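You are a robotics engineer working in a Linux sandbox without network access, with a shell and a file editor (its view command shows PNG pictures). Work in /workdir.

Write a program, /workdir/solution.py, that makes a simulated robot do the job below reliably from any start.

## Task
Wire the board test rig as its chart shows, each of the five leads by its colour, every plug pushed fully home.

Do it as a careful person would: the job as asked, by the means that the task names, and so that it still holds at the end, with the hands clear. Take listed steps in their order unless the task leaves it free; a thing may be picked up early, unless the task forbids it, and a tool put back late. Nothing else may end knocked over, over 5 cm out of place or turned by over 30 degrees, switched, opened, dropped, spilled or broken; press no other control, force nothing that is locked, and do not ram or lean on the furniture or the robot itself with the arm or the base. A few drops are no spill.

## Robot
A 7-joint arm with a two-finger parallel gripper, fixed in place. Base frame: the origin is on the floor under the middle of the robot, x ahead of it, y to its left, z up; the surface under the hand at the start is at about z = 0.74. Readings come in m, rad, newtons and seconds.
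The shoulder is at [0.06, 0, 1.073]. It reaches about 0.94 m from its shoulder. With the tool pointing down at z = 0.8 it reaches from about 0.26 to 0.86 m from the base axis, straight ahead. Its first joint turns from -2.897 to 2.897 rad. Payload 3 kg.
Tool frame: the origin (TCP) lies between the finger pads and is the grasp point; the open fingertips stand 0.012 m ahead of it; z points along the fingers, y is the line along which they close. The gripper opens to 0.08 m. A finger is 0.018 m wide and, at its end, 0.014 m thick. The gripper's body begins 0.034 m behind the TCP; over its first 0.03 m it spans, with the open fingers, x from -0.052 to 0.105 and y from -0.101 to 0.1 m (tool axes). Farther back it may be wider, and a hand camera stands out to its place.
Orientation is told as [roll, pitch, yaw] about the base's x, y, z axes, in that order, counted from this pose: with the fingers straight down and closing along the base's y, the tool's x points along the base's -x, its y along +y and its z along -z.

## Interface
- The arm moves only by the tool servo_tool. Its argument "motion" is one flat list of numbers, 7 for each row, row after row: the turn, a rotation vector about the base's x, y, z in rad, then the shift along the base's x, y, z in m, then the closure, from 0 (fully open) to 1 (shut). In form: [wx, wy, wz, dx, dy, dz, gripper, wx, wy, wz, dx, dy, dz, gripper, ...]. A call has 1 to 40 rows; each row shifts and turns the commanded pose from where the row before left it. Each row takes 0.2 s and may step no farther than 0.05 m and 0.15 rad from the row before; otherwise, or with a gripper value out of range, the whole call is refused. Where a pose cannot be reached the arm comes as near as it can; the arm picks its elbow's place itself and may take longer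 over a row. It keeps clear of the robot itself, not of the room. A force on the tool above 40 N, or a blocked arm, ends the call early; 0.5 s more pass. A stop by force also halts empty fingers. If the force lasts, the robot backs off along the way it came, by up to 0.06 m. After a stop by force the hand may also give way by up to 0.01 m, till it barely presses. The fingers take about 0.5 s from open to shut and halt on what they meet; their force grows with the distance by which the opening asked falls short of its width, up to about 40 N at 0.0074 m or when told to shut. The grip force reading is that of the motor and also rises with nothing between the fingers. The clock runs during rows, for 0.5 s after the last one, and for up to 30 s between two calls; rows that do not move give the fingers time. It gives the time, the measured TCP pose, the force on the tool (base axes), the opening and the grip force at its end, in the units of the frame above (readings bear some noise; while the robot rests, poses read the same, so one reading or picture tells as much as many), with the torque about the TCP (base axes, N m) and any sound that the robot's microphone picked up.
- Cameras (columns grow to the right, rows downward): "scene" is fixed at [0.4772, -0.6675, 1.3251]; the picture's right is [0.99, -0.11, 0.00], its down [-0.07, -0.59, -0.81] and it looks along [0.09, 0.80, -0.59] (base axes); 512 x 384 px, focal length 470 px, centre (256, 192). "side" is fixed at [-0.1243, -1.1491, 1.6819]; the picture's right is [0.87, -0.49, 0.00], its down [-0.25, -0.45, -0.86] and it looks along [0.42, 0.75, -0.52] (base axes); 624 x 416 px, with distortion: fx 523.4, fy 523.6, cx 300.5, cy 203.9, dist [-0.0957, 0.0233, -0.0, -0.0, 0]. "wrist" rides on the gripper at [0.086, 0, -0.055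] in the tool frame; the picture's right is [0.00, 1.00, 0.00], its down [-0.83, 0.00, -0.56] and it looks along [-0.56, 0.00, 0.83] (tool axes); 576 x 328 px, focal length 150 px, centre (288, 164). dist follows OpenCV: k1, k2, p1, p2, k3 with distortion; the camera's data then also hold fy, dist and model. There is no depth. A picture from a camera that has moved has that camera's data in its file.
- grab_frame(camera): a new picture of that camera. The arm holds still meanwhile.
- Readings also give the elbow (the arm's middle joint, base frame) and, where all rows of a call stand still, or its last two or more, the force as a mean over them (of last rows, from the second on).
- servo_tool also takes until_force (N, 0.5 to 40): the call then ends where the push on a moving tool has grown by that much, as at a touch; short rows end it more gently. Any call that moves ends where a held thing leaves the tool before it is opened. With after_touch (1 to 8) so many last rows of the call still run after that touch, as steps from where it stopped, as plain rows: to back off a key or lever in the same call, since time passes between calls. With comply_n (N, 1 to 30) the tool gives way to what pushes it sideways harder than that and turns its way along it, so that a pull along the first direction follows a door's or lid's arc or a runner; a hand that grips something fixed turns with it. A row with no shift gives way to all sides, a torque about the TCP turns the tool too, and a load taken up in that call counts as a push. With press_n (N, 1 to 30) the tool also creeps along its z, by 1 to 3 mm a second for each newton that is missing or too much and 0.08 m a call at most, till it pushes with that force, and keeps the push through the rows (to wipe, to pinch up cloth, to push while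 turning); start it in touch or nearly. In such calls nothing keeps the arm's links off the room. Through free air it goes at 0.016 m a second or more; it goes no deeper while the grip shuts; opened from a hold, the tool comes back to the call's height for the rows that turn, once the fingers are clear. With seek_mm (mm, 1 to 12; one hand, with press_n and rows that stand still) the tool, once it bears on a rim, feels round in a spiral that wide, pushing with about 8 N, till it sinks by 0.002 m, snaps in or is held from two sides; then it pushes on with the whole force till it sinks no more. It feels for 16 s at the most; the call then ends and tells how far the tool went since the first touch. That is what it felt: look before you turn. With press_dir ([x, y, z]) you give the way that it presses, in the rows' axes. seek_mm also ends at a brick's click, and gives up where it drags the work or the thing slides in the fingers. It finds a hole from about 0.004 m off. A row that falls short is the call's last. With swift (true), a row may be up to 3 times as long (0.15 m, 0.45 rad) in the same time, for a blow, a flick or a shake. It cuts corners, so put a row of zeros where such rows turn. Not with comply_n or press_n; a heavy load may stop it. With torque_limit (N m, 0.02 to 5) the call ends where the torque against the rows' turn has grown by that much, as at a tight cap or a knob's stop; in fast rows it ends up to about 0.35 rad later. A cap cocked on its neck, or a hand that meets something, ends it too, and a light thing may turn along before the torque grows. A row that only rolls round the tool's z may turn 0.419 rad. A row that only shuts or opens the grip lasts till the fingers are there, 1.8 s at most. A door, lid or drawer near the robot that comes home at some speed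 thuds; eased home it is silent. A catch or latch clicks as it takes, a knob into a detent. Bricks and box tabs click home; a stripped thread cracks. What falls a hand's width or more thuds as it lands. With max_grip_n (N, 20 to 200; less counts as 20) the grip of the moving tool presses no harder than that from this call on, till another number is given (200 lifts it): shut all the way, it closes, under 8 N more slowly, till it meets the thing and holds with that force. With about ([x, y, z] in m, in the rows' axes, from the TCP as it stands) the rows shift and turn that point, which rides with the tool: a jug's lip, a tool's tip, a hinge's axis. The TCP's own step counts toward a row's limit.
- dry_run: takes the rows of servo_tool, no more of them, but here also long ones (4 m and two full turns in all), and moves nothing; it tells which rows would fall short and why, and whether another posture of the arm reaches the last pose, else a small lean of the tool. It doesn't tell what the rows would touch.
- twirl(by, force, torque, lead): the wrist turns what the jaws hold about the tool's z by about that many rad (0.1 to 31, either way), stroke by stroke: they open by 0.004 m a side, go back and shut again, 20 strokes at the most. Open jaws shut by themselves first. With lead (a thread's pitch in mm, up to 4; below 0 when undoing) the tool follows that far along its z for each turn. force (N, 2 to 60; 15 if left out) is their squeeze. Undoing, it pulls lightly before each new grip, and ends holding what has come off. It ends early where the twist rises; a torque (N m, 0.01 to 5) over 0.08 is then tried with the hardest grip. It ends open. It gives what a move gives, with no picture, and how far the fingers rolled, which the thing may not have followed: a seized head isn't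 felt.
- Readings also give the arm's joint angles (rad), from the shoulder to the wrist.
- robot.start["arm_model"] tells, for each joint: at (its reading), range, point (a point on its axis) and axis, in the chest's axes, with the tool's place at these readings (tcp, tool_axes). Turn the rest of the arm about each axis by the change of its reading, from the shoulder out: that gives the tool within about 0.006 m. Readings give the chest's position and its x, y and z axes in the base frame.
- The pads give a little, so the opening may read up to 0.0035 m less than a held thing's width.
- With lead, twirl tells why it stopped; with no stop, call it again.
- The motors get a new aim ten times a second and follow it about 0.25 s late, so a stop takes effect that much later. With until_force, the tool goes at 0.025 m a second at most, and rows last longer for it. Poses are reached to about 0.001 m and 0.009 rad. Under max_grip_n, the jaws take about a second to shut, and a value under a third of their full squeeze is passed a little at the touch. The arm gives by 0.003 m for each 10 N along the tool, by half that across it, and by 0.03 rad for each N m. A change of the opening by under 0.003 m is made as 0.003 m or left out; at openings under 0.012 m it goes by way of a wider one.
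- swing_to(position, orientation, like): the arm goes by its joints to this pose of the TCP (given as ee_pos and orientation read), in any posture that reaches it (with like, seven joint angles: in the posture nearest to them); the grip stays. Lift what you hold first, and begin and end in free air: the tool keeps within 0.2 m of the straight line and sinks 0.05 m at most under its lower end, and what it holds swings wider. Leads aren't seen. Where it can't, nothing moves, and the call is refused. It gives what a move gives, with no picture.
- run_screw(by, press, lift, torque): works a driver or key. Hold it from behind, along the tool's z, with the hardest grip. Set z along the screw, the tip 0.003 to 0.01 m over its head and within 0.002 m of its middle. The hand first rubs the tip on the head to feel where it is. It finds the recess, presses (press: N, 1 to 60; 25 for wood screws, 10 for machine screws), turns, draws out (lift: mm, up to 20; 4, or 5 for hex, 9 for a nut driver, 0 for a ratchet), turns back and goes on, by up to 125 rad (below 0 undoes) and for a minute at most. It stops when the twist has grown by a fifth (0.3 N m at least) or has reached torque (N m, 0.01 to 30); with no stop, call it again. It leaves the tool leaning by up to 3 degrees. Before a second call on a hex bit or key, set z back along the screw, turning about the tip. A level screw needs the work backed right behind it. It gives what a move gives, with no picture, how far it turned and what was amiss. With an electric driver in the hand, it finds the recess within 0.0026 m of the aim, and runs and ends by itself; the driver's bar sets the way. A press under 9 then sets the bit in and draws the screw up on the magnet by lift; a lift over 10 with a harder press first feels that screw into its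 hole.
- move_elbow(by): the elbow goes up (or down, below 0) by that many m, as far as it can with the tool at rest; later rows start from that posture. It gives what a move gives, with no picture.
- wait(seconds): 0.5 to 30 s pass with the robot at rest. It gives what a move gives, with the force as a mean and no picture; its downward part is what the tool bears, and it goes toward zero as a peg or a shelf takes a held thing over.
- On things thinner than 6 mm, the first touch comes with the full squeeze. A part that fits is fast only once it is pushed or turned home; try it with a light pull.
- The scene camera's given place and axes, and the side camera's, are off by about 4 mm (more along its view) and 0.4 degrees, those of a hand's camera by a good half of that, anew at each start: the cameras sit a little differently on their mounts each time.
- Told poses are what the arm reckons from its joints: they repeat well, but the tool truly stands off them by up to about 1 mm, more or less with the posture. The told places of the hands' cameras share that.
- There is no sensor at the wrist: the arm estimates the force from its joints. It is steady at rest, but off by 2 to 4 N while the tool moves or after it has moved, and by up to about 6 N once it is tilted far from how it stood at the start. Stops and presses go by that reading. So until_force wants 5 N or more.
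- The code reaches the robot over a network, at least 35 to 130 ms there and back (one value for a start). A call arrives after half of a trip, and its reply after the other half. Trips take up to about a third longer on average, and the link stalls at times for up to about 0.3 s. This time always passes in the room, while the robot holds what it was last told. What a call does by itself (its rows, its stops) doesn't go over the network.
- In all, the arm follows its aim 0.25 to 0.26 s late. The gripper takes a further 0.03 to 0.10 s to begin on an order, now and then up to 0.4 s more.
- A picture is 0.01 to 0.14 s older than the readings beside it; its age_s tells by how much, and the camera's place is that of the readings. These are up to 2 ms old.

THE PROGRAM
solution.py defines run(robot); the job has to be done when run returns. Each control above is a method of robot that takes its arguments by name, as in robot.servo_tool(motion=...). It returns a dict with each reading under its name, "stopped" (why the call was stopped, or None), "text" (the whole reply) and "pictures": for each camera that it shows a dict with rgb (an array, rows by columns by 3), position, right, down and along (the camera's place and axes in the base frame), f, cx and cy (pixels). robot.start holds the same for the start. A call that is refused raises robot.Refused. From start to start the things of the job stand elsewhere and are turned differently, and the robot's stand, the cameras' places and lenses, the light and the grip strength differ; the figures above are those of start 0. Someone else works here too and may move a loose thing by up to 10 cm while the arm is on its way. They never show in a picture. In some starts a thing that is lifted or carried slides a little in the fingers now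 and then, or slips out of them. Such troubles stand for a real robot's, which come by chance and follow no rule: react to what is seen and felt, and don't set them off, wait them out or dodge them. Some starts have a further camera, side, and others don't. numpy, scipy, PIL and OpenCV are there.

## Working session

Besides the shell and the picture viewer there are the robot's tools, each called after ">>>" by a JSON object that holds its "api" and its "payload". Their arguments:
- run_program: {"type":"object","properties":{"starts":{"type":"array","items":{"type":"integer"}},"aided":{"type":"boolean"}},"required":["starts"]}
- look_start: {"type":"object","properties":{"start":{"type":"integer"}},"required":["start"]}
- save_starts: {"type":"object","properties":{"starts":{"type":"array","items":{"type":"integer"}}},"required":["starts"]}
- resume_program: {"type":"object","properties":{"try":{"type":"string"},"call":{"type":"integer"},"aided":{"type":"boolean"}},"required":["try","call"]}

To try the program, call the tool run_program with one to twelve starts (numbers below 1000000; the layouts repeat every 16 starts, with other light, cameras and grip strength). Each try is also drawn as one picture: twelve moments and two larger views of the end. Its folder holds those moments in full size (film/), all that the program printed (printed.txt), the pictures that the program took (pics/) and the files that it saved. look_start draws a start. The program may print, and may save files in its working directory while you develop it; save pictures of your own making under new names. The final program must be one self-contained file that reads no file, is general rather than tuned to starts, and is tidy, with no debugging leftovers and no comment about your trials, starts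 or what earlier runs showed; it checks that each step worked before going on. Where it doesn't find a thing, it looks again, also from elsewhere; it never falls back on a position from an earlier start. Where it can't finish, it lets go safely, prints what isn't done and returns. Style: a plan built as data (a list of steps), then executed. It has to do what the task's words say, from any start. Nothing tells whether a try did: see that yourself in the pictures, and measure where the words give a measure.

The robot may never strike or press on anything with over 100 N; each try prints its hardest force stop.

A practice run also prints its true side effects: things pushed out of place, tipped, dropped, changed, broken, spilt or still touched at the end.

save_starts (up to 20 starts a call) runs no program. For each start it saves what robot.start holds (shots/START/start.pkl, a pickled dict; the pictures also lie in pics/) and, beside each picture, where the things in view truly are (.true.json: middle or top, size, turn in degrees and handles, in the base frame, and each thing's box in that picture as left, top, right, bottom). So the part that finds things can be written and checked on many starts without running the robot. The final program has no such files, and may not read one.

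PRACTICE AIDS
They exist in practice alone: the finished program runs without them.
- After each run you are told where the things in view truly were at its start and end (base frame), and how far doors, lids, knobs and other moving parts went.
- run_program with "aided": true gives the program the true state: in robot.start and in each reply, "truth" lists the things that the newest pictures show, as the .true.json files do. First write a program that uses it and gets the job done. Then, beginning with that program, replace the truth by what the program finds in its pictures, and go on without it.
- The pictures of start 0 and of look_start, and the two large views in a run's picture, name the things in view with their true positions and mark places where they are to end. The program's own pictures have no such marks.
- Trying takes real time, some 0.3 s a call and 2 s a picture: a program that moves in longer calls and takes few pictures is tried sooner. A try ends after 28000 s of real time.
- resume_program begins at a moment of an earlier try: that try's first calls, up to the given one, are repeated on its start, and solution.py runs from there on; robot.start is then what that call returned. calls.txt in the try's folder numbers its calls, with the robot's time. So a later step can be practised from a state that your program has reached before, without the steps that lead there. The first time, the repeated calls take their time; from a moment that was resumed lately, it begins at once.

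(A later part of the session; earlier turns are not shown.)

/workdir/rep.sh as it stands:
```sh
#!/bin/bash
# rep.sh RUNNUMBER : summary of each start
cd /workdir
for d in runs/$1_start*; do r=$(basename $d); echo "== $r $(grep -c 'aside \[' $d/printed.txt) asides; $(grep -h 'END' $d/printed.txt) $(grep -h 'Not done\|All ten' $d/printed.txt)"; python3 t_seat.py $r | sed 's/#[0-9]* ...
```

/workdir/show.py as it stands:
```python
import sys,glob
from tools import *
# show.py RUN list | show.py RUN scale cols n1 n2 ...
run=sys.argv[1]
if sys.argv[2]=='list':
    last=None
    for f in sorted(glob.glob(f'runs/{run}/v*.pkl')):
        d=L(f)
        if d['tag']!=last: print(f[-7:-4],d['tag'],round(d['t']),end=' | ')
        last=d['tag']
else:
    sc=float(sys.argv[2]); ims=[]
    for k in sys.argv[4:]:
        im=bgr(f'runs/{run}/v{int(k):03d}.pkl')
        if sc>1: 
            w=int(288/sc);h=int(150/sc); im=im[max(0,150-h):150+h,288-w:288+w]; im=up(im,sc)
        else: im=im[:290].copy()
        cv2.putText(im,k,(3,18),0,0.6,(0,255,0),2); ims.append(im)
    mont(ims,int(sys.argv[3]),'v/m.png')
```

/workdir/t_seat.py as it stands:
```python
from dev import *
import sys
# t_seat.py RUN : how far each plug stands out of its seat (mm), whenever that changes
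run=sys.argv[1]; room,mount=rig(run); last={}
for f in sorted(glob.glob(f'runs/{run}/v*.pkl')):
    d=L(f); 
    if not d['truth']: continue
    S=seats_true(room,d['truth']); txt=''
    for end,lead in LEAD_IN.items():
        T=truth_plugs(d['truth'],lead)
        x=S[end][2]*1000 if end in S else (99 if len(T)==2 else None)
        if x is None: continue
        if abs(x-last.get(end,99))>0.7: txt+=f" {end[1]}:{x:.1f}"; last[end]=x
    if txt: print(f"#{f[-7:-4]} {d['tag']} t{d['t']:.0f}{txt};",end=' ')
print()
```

>>> {"api": "run_program", "payload": {"starts": [140,121,123,127,114], "aided": true}}

```text
start 140: the program ran to its end; ended at 1856 s after 1532 calls; force stops 0; side effects: none; picture: runs/036_start140/film.png
truly, at the start (base frame, m): red test lead middle [0.409, 0.25, 0.743]; red banana plug middle [0.386, 0.152, 0.746], turned 179.0 degrees; red banana plug middle [0.428, 0.151, 0.746], turned 179.0 degrees; yellow test lead middle [0.387, -0.031, 0.743]; yellow banana plug middle [0.385, 0.074, 0.746], turned -10.0 degrees; yellow banana plug middle [0.426, 0.067, 0.746], turned -10.0 degrees; black test lead middle [0.619, 0.289, 0.742]; black banana plug middle [0.557, 0.161, 0.746], turned 145.0 degrees; black banana plug middle [0.591, 0.137, 0.746], turned 145.0 degrees; white usb lead middle [0.599, -0.107, 0.742]; white wide usb plug middle [0.588, -0.01, 0.744], turned -6.0 degrees; white small usb plug middle [0.63, -0.015, 0.744], turned -6.0 degrees; blue usb lead middle [0.643, -0.294, 0.742]; blue wide usb plug middle [0.611, -0.197, 0.744], turned 6.0 degrees; blue small usb plug middle [0.653, -0.193, 0.744], turned 6.0 degrees
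truly, at the end (base frame, m): red test lead middle [0.629, 0.247, 0.778]; red banana plug middle [0.683, 0.219, 0.787], turned 91.0 degrees; red banana plug middle [0.684, 0.302, 0.766], turned -90.0 degrees; yellow test lead middle [0.735, 0.135, 0.84]; yellow banana plug middle [0.683, 0.19, 0.787], turned 137.0 degrees; yellow banana plug middle [0.691, 0.078, 0.779], turned 91.0 degrees; black test lead middle [0.645, 0.204, 0.782]; black banana plug middle [0.684, 0.378, 0.766], turned -90.0 degrees; black banana plug middle [0.691, 0.04, 0.779], turned 90.0 degrees; white usb lead middle [0.588, -0.204, 0.747]; white wide usb plug middle [0.673, -0.235, 0.754], turned -90.0 degrees; white small usb plug middle [0.672, -0.157, 0.753], turned -90.0 degrees; blue usb lead middle [0.581, -0.07, 0.747]; blue wide usb plug middle [0.673, -0.113, 0.753], turned -90.0 degrees; blue small usb plug middle [0.662, -0.012, 0.753], turned -90.0 degrees
                                                                                                                                                                                                                                                                                                                                                                                                                                                                                                                                                                                                                                                                                                                                                                                                                                                                                                                                                                                                                                                                                                                                                                                                                                                                                                                                                                                                                                                                                           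                                                                                                                                                                                                                                                                                                                                                                                                                                                                                                                                                                                                                                                                                                                                                                                                                                                                                                                                                                                                                                                                                                       .

start 121: the program ran to its end; ended at 1533 s after 1321 calls; force stops 0; side effects: none; picture: runs/036_start121/film.png
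truly, at the start (base frame, m): red test lead middle [0.56, 0.336, 0.744]; red banana plug middle [0.523, 0.244, 0.746], turned 162.0 degrees; red banana plug middle [0.491, 0.281, 0.746], turned 117.0 degrees; yellow test lead middle [0.482, -0.093, 0.743]; yellow banana plug middle [0.482, 0.012, 0.746], turned -11.0 degrees; yellow banana plug middle [0.523, 0.003, 0.746], turned -11.0 degrees; black test lead middle [0.605, 0.244, 0.743]; black banana plug middle [0.581, 0.096, 0.746], turned 174.0 degrees; black banana plug middle [0.623, 0.092, 0.746], turned 179.0 degrees; white usb lead middle [0.51, -0.247, 0.742]; white wide usb plug middle [0.509, -0.15, 0.744], turned -12.0 degrees; white small usb plug middle [0.55, -0.159, 0.744], turned -12.0 degrees; blue usb lead middle [0.655, -0.328, 0.742]; blue wide usb plug middle [0.608, -0.239, 0.744], turned 19.0 degrees; blue small usb plug middle [0.648, -0.226, 0.744], turned 19.0 degrees
truly, at the end (base frame, m): red test lead middle [0.622, 0.203, 0.784]; red banana plug middle [0.684, 0.252, 0.766], turned -89.0 degrees; red banana plug middle [0.683, 0.169, 0.787], turned 95.0 degrees; yellow test lead middle [0.732, 0.086, 0.842]; yellow banana plug middle [0.683, 0.14, 0.787], turned -134.0 degrees; yellow banana plug middle [0.691, 0.028, 0.779], turned 90.0 degrees; black test lead middle [0.635, 0.155, 0.774]; black banana plug middle [0.691, -0.01, 0.779], turned 91.0 degrees; black banana plug middle [0.684, 0.328, 0.766], turned -90.0 degrees; white usb lead middle [0.59, -0.259, 0.747]; white wide usb plug middle [0.673, -0.285, 0.754], turned -90.0 degrees; white small usb plug middle [0.672, -0.207, 0.753], turned -90.0 degrees; blue usb lead middle [0.586, -0.128, 0.747]; blue wide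 usb plug middle [0.673, -0.163, 0.753], turned -90.0 degrees; blue small usb plug middle [0.662, -0.062, 0.753], turned -90.0 degrees
                                                                                                                                                                                                                                                                                                                                                                                                                                                                                                                                                                                                                                                                                                                                                                                                                                                                                                                                                                                                                                                                                                                                                                                                                                                                                                                                                                                                                                                                                                                                                                                                                                                                                                                                                                                                                                                                                                                                                                                                                                                                                                                                                                                                                                                                                                                                                         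                                                                                                                                                                                                                                         .

start 123: the simulator could not run this start; take another

start 127: the program ran to its end; ended at 1887 s after 1487 calls; force stops 0; side effects: none; picture: runs/036_start127/film.png
truly, at the start (base frame, m): red test lead middle [0.47, 0.152, 0.743]; red banana plug middle [0.436, 0.058, 0.746], turned 173.0 degrees; red banana plug middle [0.478, 0.052, 0.746], turned 173.0 degrees; yellow test lead middle [0.594, -0.206, 0.743]; yellow banana plug middle [0.567, -0.124, 0.746], turned 31.0 degrees; yellow banana plug middle [0.603, -0.103, 0.746], turned 31.0 degrees; black test lead middle [0.617, 0.162, 0.742]; black banana plug middle [0.578, 0.021, 0.746], turned 161.0 degrees; black banana plug middle [0.618, 0.008, 0.746], turned 161.0 degrees; white usb lead middle [0.486, -0.323, 0.742]; white wide usb plug middle [0.493, -0.226, 0.744], turned -17.0 degrees; white small usb plug middle [0.533, -0.238, 0.744], turned -17.0 degrees; blue usb lead middle [0.611, -0.313, 0.742]; blue wide usb plug middle [0.636, -0.215, 0.744], turned -26.0 degrees; blue small usb plug middle [0.673, -0.234, 0.744], turned -26.0 degrees
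truly, at the end (base frame, m): red test lead middle [0.63, 0.096, 0.777]; red banana plug middle [0.683, 0.069, 0.787], turned 91.0 degrees; red banana plug middle [0.684, 0.152, 0.766], turned -90.0 degrees; yellow test lead middle [0.673, -0.041, 0.799]; yellow banana plug middle [0.691, -0.072, 0.779], turned 92.0 degrees; yellow banana plug middle [0.683, 0.04, 0.787], turned 45.0 degrees; black test lead middle [0.642, 0.053, 0.779]; black banana plug middle [0.684, 0.228, 0.766], turned -90.0 degrees; black banana plug middle [0.691, -0.11, 0.779], turned 91.0 degrees; white usb lead middle [0.587, -0.35, 0.747]; white wide usb plug middle [0.673, -0.385, 0.754], turned -90.0 degrees; white small usb plug middle [0.672, -0.307, 0.753], turned -90.0 degrees; blue usb lead middle [0.581, -0.205, 0.746]; blue wide usb plug middle [0.673, -0.263, 0.753], turned -90.0 degrees; blue small usb plug middle [0.662, -0.162, 0.753], turned -90.0 degrees
                                                                                                                                                                                                                                                                                                                                                                                                                                                                                                                                                                                                                                                                                                                                                                                                                                                                                                                                                                                                                                                                                                                                                                                                                                                                                                                                                                                                                                                                                         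                                                                                                                                                                                                                                                                                                                                                                                                                                                                                                                                                                                                                                                                                                                                                                                                                                                                                                                                                                                                                                                                                                         .

start 114: the program ran to its end; ended at 1574 s after 1338 calls; force stops 0; side effects: none; picture: runs/036_start114/film.png
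truly, at the start (base frame, m): red test lead middle [0.308, 0.487, 0.743]; red banana plug middle [0.339, 0.392, 0.746], turned -150.0 degrees; red banana plug middle [0.375, 0.413, 0.746], turned -150.0 degrees; yellow test lead middle [0.505, 0.451, 0.743]; yellow banana plug middle [0.428, 0.523, 0.746], turned 35.0 degrees; yellow banana plug middle [0.463, 0.548, 0.746], turned 35.0 degrees; black test lead middle [0.453, 0.531, 0.744]; black banana plug middle [0.509, 0.387, 0.746], turned -136.0 degrees; black banana plug middle [0.54, 0.416, 0.746], turned -137.0 degrees; white usb lead middle [0.737, 0.201, 0.742]; white wide usb plug middle [0.64, 0.207, 0.744], turned 74.0 degrees; white small usb plug middle [0.652, 0.248, 0.744], turned 74.0 degrees; blue usb lead middle [0.713, 0.344, 0.742]; blue wide usb plug middle [0.617, 0.357, 0.744], turned 80.0 degrees; blue small usb plug middle [0.624, 0.398, 0.744], turned 80.0 degrees
truly, at the end (base frame, m): red test lead middle [0.425, 0.599, 0.787]; red banana plug middle [0.505, 0.603, 0.787], turned 135.0 degrees; red banana plug middle [0.447, 0.662, 0.766], turned -45.0 degrees; yellow test lead middle [0.581, 0.53, 0.792]; yellow banana plug middle [0.61, 0.508, 0.779], turned 134.0 degrees; yellow banana plug middle [0.526, 0.582, 0.787], turned 4.0 degrees; black test lead middle [0.471, 0.579, 0.778]; black banana plug middle [0.393, 0.715, 0.766], turned -44.0 degrees; black banana plug middle [0.637, 0.482, 0.779], turned 135.0 degrees; white usb lead middle [0.744, 0.233, 0.747]; white wide usb plug middle [0.819, 0.274, 0.754], turned -45.0 degrees; white small usb plug middle [0.763, 0.329, 0.753], turned -45.0 degrees; blue usb lead middle [0.641, 0.324, 0.746]; blue wide usb plug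 middle [0.732, 0.36, 0.753], turned -45.0 degrees; blue small usb plug middle [0.654, 0.424, 0.753], turned -45.0 degrees
                                                                                                                                                                                                                                                                                                                                                                                                                                                                                                                                                                                                                                                                                                                                                                                                                                                                                                                                                                                                                                                                                                                                                                                                                                                                                                                                                                                                                                                                                                                                                                                                                                                                                                                                                                                                                                                                                                                                                                                                                                                                                                                                                                                                                                                                                                                                                                     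                                                                                                                                                                                                                             .
```

```bash
cd /workdir && ./rep.sh 036; grep -c TANGLED runs/036*/printed.txt; grep -h -A1 "touch [2-9]" runs/036*/printed.txt | tr '\n' ' '
```

```text
== 036_start114 6 asides; END 1574.1  All ten plugs are home.
t308 -:0.3; t423 +:0.2; t512 A:-0.9; t586 -:1.0 A:0.1; t707 BAT+:-0.8; t862 COM:-0.9; t970 USB:0.1; t1047 OUT:0.8; t1124 IN:-0.3; t1206 5V:0.1; t1274 A:-0.9; t1335 +:0.9; t1469 +:0.2; t1503 BAT-:-0.8; 
    [stop] 560.7 stopped in row 11: the force on the tool changed by as much  [7.2, -0.5, 3.4] [0.3505, 0.6177, 0.7676]
Trouble in step ('set_aside', 'black', (-220, 90, 0)): the lead snagged
    [short] [43.3118 -8.1665 85.7213] [0.7 0.5 0.6] [1.176, 1.309, -0.208, 0.394, 0.086, 1.646, -0.517] clock: 1280.4
Trouble in step ('inspect', 'supply'): the arm fell short of its goal
== 036_start121 5 asides; END 1532.8  All ten plugs are home.
t256 -:-0.0; t370 +:-0.1; t529 A:-0.7; t811 BAT+:-0.5; t897 COM:-0.7; t1006 USB:0.2; t1080 OUT:-0.1; t1229 IN:-0.1; t1309 5V:0.1; t1466 BAT-:-0.5; 
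    look white n2 0.92 out 2.0
== 036_start123 8 asides;  
t971 +:0.4; t1031 +:-0.3; t1118 A:-0.4; t1338 BAT+:-0.3; t1429 COM:-0.4; 
Trouble in step ('connect', 'black', 0): the fingers closed on nothing
Trouble in step ('connect', 'black', 0): the fingers did not get down beside the plug
Trouble in step ('connect', 'black', 0): the fingers did not get down beside the plug
Trouble in step ('connect', 'black', 0): the fingers did not get down beside the plug
== 036_start127 8 asides; END 1886.9  All ten plugs are home.
t333 -:-1.1; t530 +:-0.8; t649 A:0.2; t922 BAT+:0.4; t1098 COM:0.2; t1287 OUT:1.1; t1365 USB:0.8; t1517 IN:1.2; t1610 5V:1.3; t1817 BAT-:0.4; 
    look white n2 0.81 out 2.5
    look white n3 0.81 out 2.5
    look white n2 0.85 out 2.0
== 036_start140 9 asides; END 1856.4  All ten plugs are home.
t255 -:1.0; t383 +:1.0; t467 A:-1.1; t718 BAT+:-1.1; t996 COM:-1.1; t1256 USB:1.1; t1331 OUT:1.0; t1460 IN:1.0; t1621 5V:1.0; t1788 BAT-:-1.1; 
Trouble in step ('connect', 'yellow', 1, 0): the plug stuck on its way in
runs/036_start114/printed.txt:0
runs/036_start121/printed.txt:0
runs/036_start123/printed.txt:1
runs/036_start127/printed.txt:1
runs/036_start140/printed.txt:1
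    touch 3.5     touch 3.3     grip 0.0109 35.4 --     touch 3.4     touch 3.5     grip 0.0112 35.9 --     touch 4.1     touch 3.8     grip 0.0 25.5 --     touch 4.2     touch 4.2 Trouble in step ('connect', 'black', 0): the fingers did not get down beside the plug --     touch 4.2     touch 4.2 Trouble in step ('connect', 'black', 0): the fingers did not get down beside the plug --     touch 4.2     touch 4.1 Trouble in step ('connect', 'black', 0): the fingers did not get down beside the plug 
```

```bash
cd /workdir && ls runs/036_start123 | grep -v pkl; grep -v "look " runs/036_start123/printed.txt | cut -c1-150 | sed 's/true-est.*yaw/ yaw/' | grep -v "push\|touch 0\|touch -" | head -120; tail -5 runs/036_start123/printed.txt | cut -c1-200
```

```text
pics
printed.txt
solution.py
survey 0.0
RIG [0.4779 0.6054 0.7399] 44.9
connect black 0 88.6
    find 0.90 banana [-66, -59, 5] y-78 d0 r0 #25  yaw -0 dip 0
    find 0.89 banana [-24, -50, 5] y-78 d0 r0 #25  yaw -0 dip 0
    shift grasp cable 0.253 skew 0.0 cov 0.0 134 180 [-8.   0.   7.1]
    touch 4.1
    touch 3.8
    grip 0.0 25.5
Trouble in step ('connect', 'black', 0): the fingers closed on nothing
connect black 0 152.9
    find 0.90 banana [-66, -58, 5] y-78 d0 r0 #32  yaw -1 dip 0
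    find 0.89 banana [-25, -44, 5] y-79 d0 r0 #32  yaw -0 dip 0
    shift grasp cable 0.253 skew 0.0 cov 0.0 135 180 [-8.   0.   7.1]
    touch 4.2
    touch 4.2
Trouble in step ('connect', 'black', 0): the fingers did not get down beside the plug
connect black 0 215.8
    find 0.90 banana [-66, -59, 5] y-79 d0 r0 #39  yaw -0 dip 0
    find 0.88 banana [-25, -44, 5] y-79 d0 r0 #39  yaw -0 dip 0
    shift grasp cable 0.263 skew 0.0 cov 0.0 138 180 [-8.   0.   7.1]
    touch 4.2
    touch 4.2
Trouble in step ('connect', 'black', 0): the fingers did not get down beside the plug
connect black 0 276.2
    find 0.90 banana [-66, -59, 5] y-79 d0 r0 #46  yaw 0 dip 0
    find 0.89 banana [-25, -44, 5] y-79 d0 r0 #46  yaw -0 dip 0
    shift grasp cable 0.273 skew 0.0 cov 0.0 140 180 [-8.   0.   7.1]
    touch 4.2
    touch 4.1
Trouble in step ('connect', 'black', 0): the fingers did not get down beside the plug
draw_out black 0.07 (-130, -50, 0) 337.5
    find 0.90 banana [-66, -59, 5] y-79 d0 r0 #53  yaw 0 dip 0
    find 0.89 banana [-25, -45, 5] y-79 d0 r0 #53  yaw -0 dip 0
    shift grasp cable 0.133 skew 0.8 cov 0.105 132 180 [-8.   0.   7.1]
    grip 0.0026 34.0
    aside [-270.   90.    2.] 0
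    find 0.84 banana [-33, -13, 5] y-50 d0 r0 #60  yaw -0 dip 0
    find 0.80 banana [-173, 32, 8] y-36 d6 r13 #63  yaw -2 dip 6
    shift grasp banana 0.0 skew 0.0 cov 0.0 -2 20 [ 9.734   0.     14.1894]
    hover 0.83 banana [-33, -13, 5] y-50 d0 r0 #64  yaw -0 dip 0
    grip 0.0112 33.8
    aside [-120.  -30.    6.] 0
    find 0.89 banana [-119, -32, 5] y-58 d0 r0 #71  yaw 1 dip 0
    find 0.61 banana [-173, 31, 8] y-40 d5 r6 #74  yaw -1 dip 8
    find 0.37 banana [-156, 157, -1] y83 d14 r-23 #77  yaw -124 dip 8
    find 0.26 banana [-268, 136, -3] y-105 d14 r12 #80  yaw 64 dip 8
connect red 0 1 552.5
    find 0.58 banana [-209, 23, 8] y-92 d-0 r-25 #87  yaw -7 dip 0
    find 0.54 banana [-207, 23, 10] y-88 d-4 r-25 #98  yaw -11 dip 0
    TANGLED
    shift grasp cable 0.073 skew 0.0 cov 0.0 91 0 [8.  0.  7.1]
    grip 0.0026 34.1
    aside [-180.   90.    2.] -90
    find 0.96 banana [-182, 10, 5] y-109 d0 r0 #105  yaw -180 dip -3
    find 0.90 banana [-235, 99, 5] y167 d0 r0 #108  yaw -179 dip 0
      try True 86 0
      try True 86 0
      try True 32 0
      try True 45 0
    shift grasp banana 0.0 skew 0.0 cov 0.0 -11 20 [ 9.734   0.     14.1894]
    hover 0.95 banana [-182, 10, 5] y-109 d0 r0 #109  yaw -180 dip -3
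    grip 0.011 34.1
    aside [-240.   30.    6.] 0
    find 0.93 banana [-288, 101, 5] y180 d0 r0 #116  yaw -180 dip 0
    find 0.96 banana [-240, 30, 5] y-111 d0 r0 #119  yaw 180 dip -3
      try True 85 0
      try True 85 0
      try True 59 0
      try True 69 0
    shift grasp banana 0.0 skew 0.0 cov 0.0 -11 20 [ 9.734   0.     14.1894]
    hover 0.93 banana [-240, 30, 5] y-111 d0 r0 #120  yaw 180 dip -3
    grip 0.011 33.8
    aside [-240.  -30.    6.] 0
    find 0.95 banana [-287, 84, 5] y154 d0 r0 #127  yaw 180 dip 0
    find 0.94 banana [-239, -29, 5] y-112 d0 r0 #130  yaw 178 dip -8
      try True 105 0
      try True 105 0
      try True 47 0
      try True 54 0
    shift grasp cable 0.143 skew 0.0 cov 0.041 87 0 [8.  0.  7.1]
    grip 0.0026 34.1
    aside [-90.  90.   2.] -30
    find 0.97 banana [-208, 95, 10] y173 d18 r-0 #137  yaw 89 dip 16
    find 0.94 banana [-200, 29, 5] y-150 d0 r0 #137  yaw 61 dip 0
      try False 18 0
      try False 27 0
      try True 0 0
    hover 0.96 banana [-208, 95, 10] y173 d18 r-0 #138  yaw 89 dip 16
    grip 0.0114 34.0
    in hand 0.0114 + sw -0 banana [-28, 112, 27] y-0 d-0 r0 #139  yaw -82 dip -3
    find 0.94 banana [-195, 36, 5] y-155 d0 r0 #146  yaw -0 dip 0
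      try False 21 0
      try False 28 0
    shift grasp banana 0.0 skew 0.0 cov 0.0 -7 0 [6.   0.   7.65]
    hover 0.89 banana [-195, 36, 5] y-155 d0 r0 #147  yaw -0 dip 0
    grip 0.011 33.9
    aside [-180.  -90.    6.] 0
    find 0.96 banana [-177, -84, 8] y-130 d5 r-4 #154  yaw 0 dip 4
      try True 3 0
    hover 0.96 banana [-177, -84, 8] y-130 d5 r-4 #155  yaw 0 dip 4
    grip 0.0114 34.0
    in hand 0.0114 A sw 0 banana [17, 29, 79] y180 d90 r0 #156  yaw 0 dip 88
set_aside black (-220, 90, 0) 1114.1
    find 0.89 banana [-98, -46, 5] y-108 d0 r0 #163  yaw 158 dip 0
    find 0.89 banana [-38, 41, 13] y-118 d28 r-17 #166  yaw 143 dip 27
    shift grasp banana 0.0 skew 0.0 cov 0.0 -9 0 [14.    0.    7.65]
    hover 0.87 banana [-98, -46, 5] y-108 d0 r0 #167  yaw 158 dip 0
    grip 0.011 33.7
    aside [-210.   90.    6.] 0
    find 0.87 banana [-39, 39, 9] y-110 d18 r-4 #174  yaw 167 dip 14
    find 0.86 banana [-169, 32, 5] y-133 d0 r0 #177  yaw -179 dip 0
connect yellow 1 0 1243.5
    find 0.96 banana [-98, -161, 5] y66 d0 r0 #184  yaw 1 dip 0
    find 0.96 banana [-137, -144, 5] y66 d0 r0 #184  yaw 0 dip 0
      try True 0 0
    hover 0.87 banana [-98, -161, 5] y66 d0 r0 #185  yaw 1 dip 0
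    grip 0.0114 34.3
    in hand 0.0114 BAT+ sw -0 banana [25, -110, 72] y180 d90 r0 #186  yaw -1 dip 90
    find 0.96 banana [-83, -159, 10] y164 d14 r8 #193  yaw 32 dip 12
connect blue 0 1 1454.7
    find 0.95 small [-40, -259, 4] y82 d0 r0 #209 true-est [0.8, -0.2, 0.5] yaw 0 dip 0
    find 0.96 wide [-82, -254, 4] y82 d0 r0 #209 true-est [0.6, -0.1, 0.0] yaw -0 dip 0
      try True 0 0
    hover 0.93 small [-40, -259, 4] y82 d0 r0 #210 true-est [0.8, -0.2, 0.5] yaw 0 dip 0
```

```bash
cd /workdir && python3 show.py 036_start123 1 3 20 21 22 24 51 52 58 59 62
```

```text
(no output)
```

View /workdir/v/m.png

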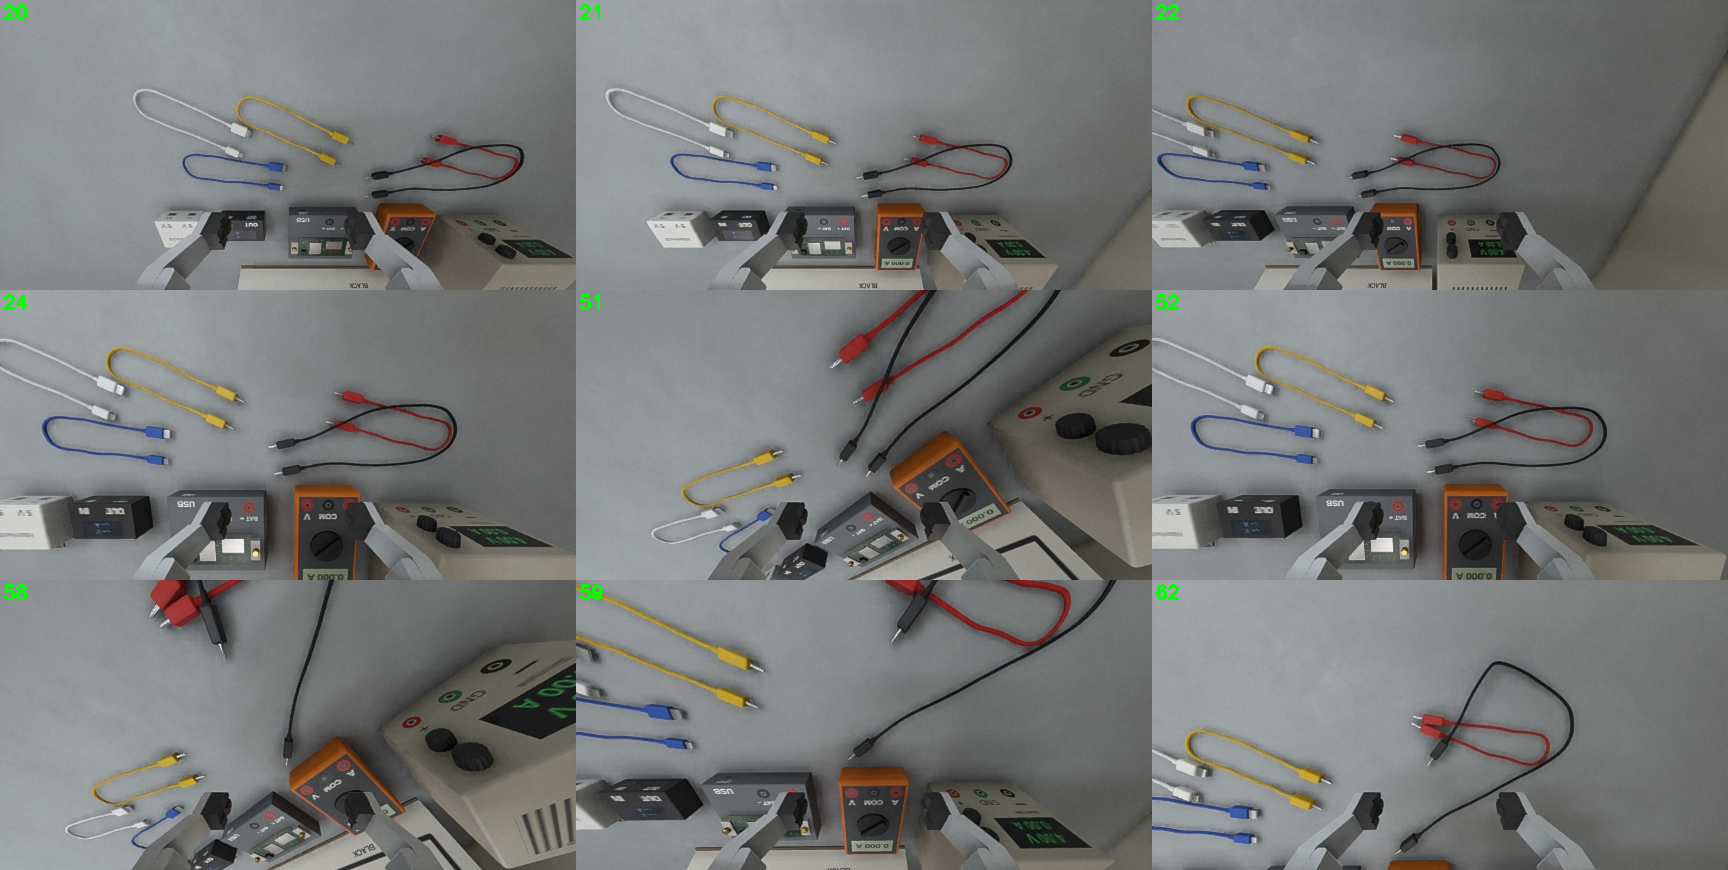

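```bash
cd /workdir && ls && wc -l src/* && cat build.sh
```

```text
base0.py
base1.py
build.sh
chk.py
dev.py
dev_hook.py
dev_truth.py
ed.py
exp.py
exp_job.py
exp_truth.py
he0.pkl
hv.py
lay.py
lib.py
mkres.py
mont.py
old_g_eyes.py
old_h_job.py
pics
pl.sh
pv.py
rep.sh
runs
sc.pkl
shots
show.py
solution.py
solution_030.py
src
src_023
src_024
src_027
src_028
src_030
start0
t.py
t1.py
t2.py
t_ck.py
t_ck2.py
t_ck3.py
t_ck4.py
t_ck5.py
t_cl.py
t_clu.py
t_clu2.py
t_clu3.py
t_cnt.py
t_cov.py
t_do.py
t_do2.py
t_fence.py
t_own.py
t_sc.py
t_sc2.py
t_sc3.py
t_seat.py
t_skew.py
t_top.py
t_tr.py
t_v.py
t_x.py
tools.py
v
  113 src/a_head.py
  223 src/b_geom.py
  124 src/c_rig.py
  118 src/c_room.py
  147 src/d_arm.py
   81 src/e_survey.py
  295 src/f_plugs.py
  197 src/g_eyes.py
  618 src/h_job.py
 1916 total
#!/bin/bash
# ./build.sh final -> solution.py without "# dev" lines ; ./build.sh dev [FILE] -> sources + dev hook (+ FILE)
cd /workdir
cat src/*.py | grep -v '  # dev$' | python3 -c "
import re,sys
sys.stdout.write(re.sub(r'\n+(# -{20,})',r'\n\n\n\1',sys.stdin.read()))" > lib.py
if [ "$1" = final ]; then cp lib.py solution.py; else cat src/*.py dev_hook.py $2 > solution.py; fi
python3 -c "import solution"
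```

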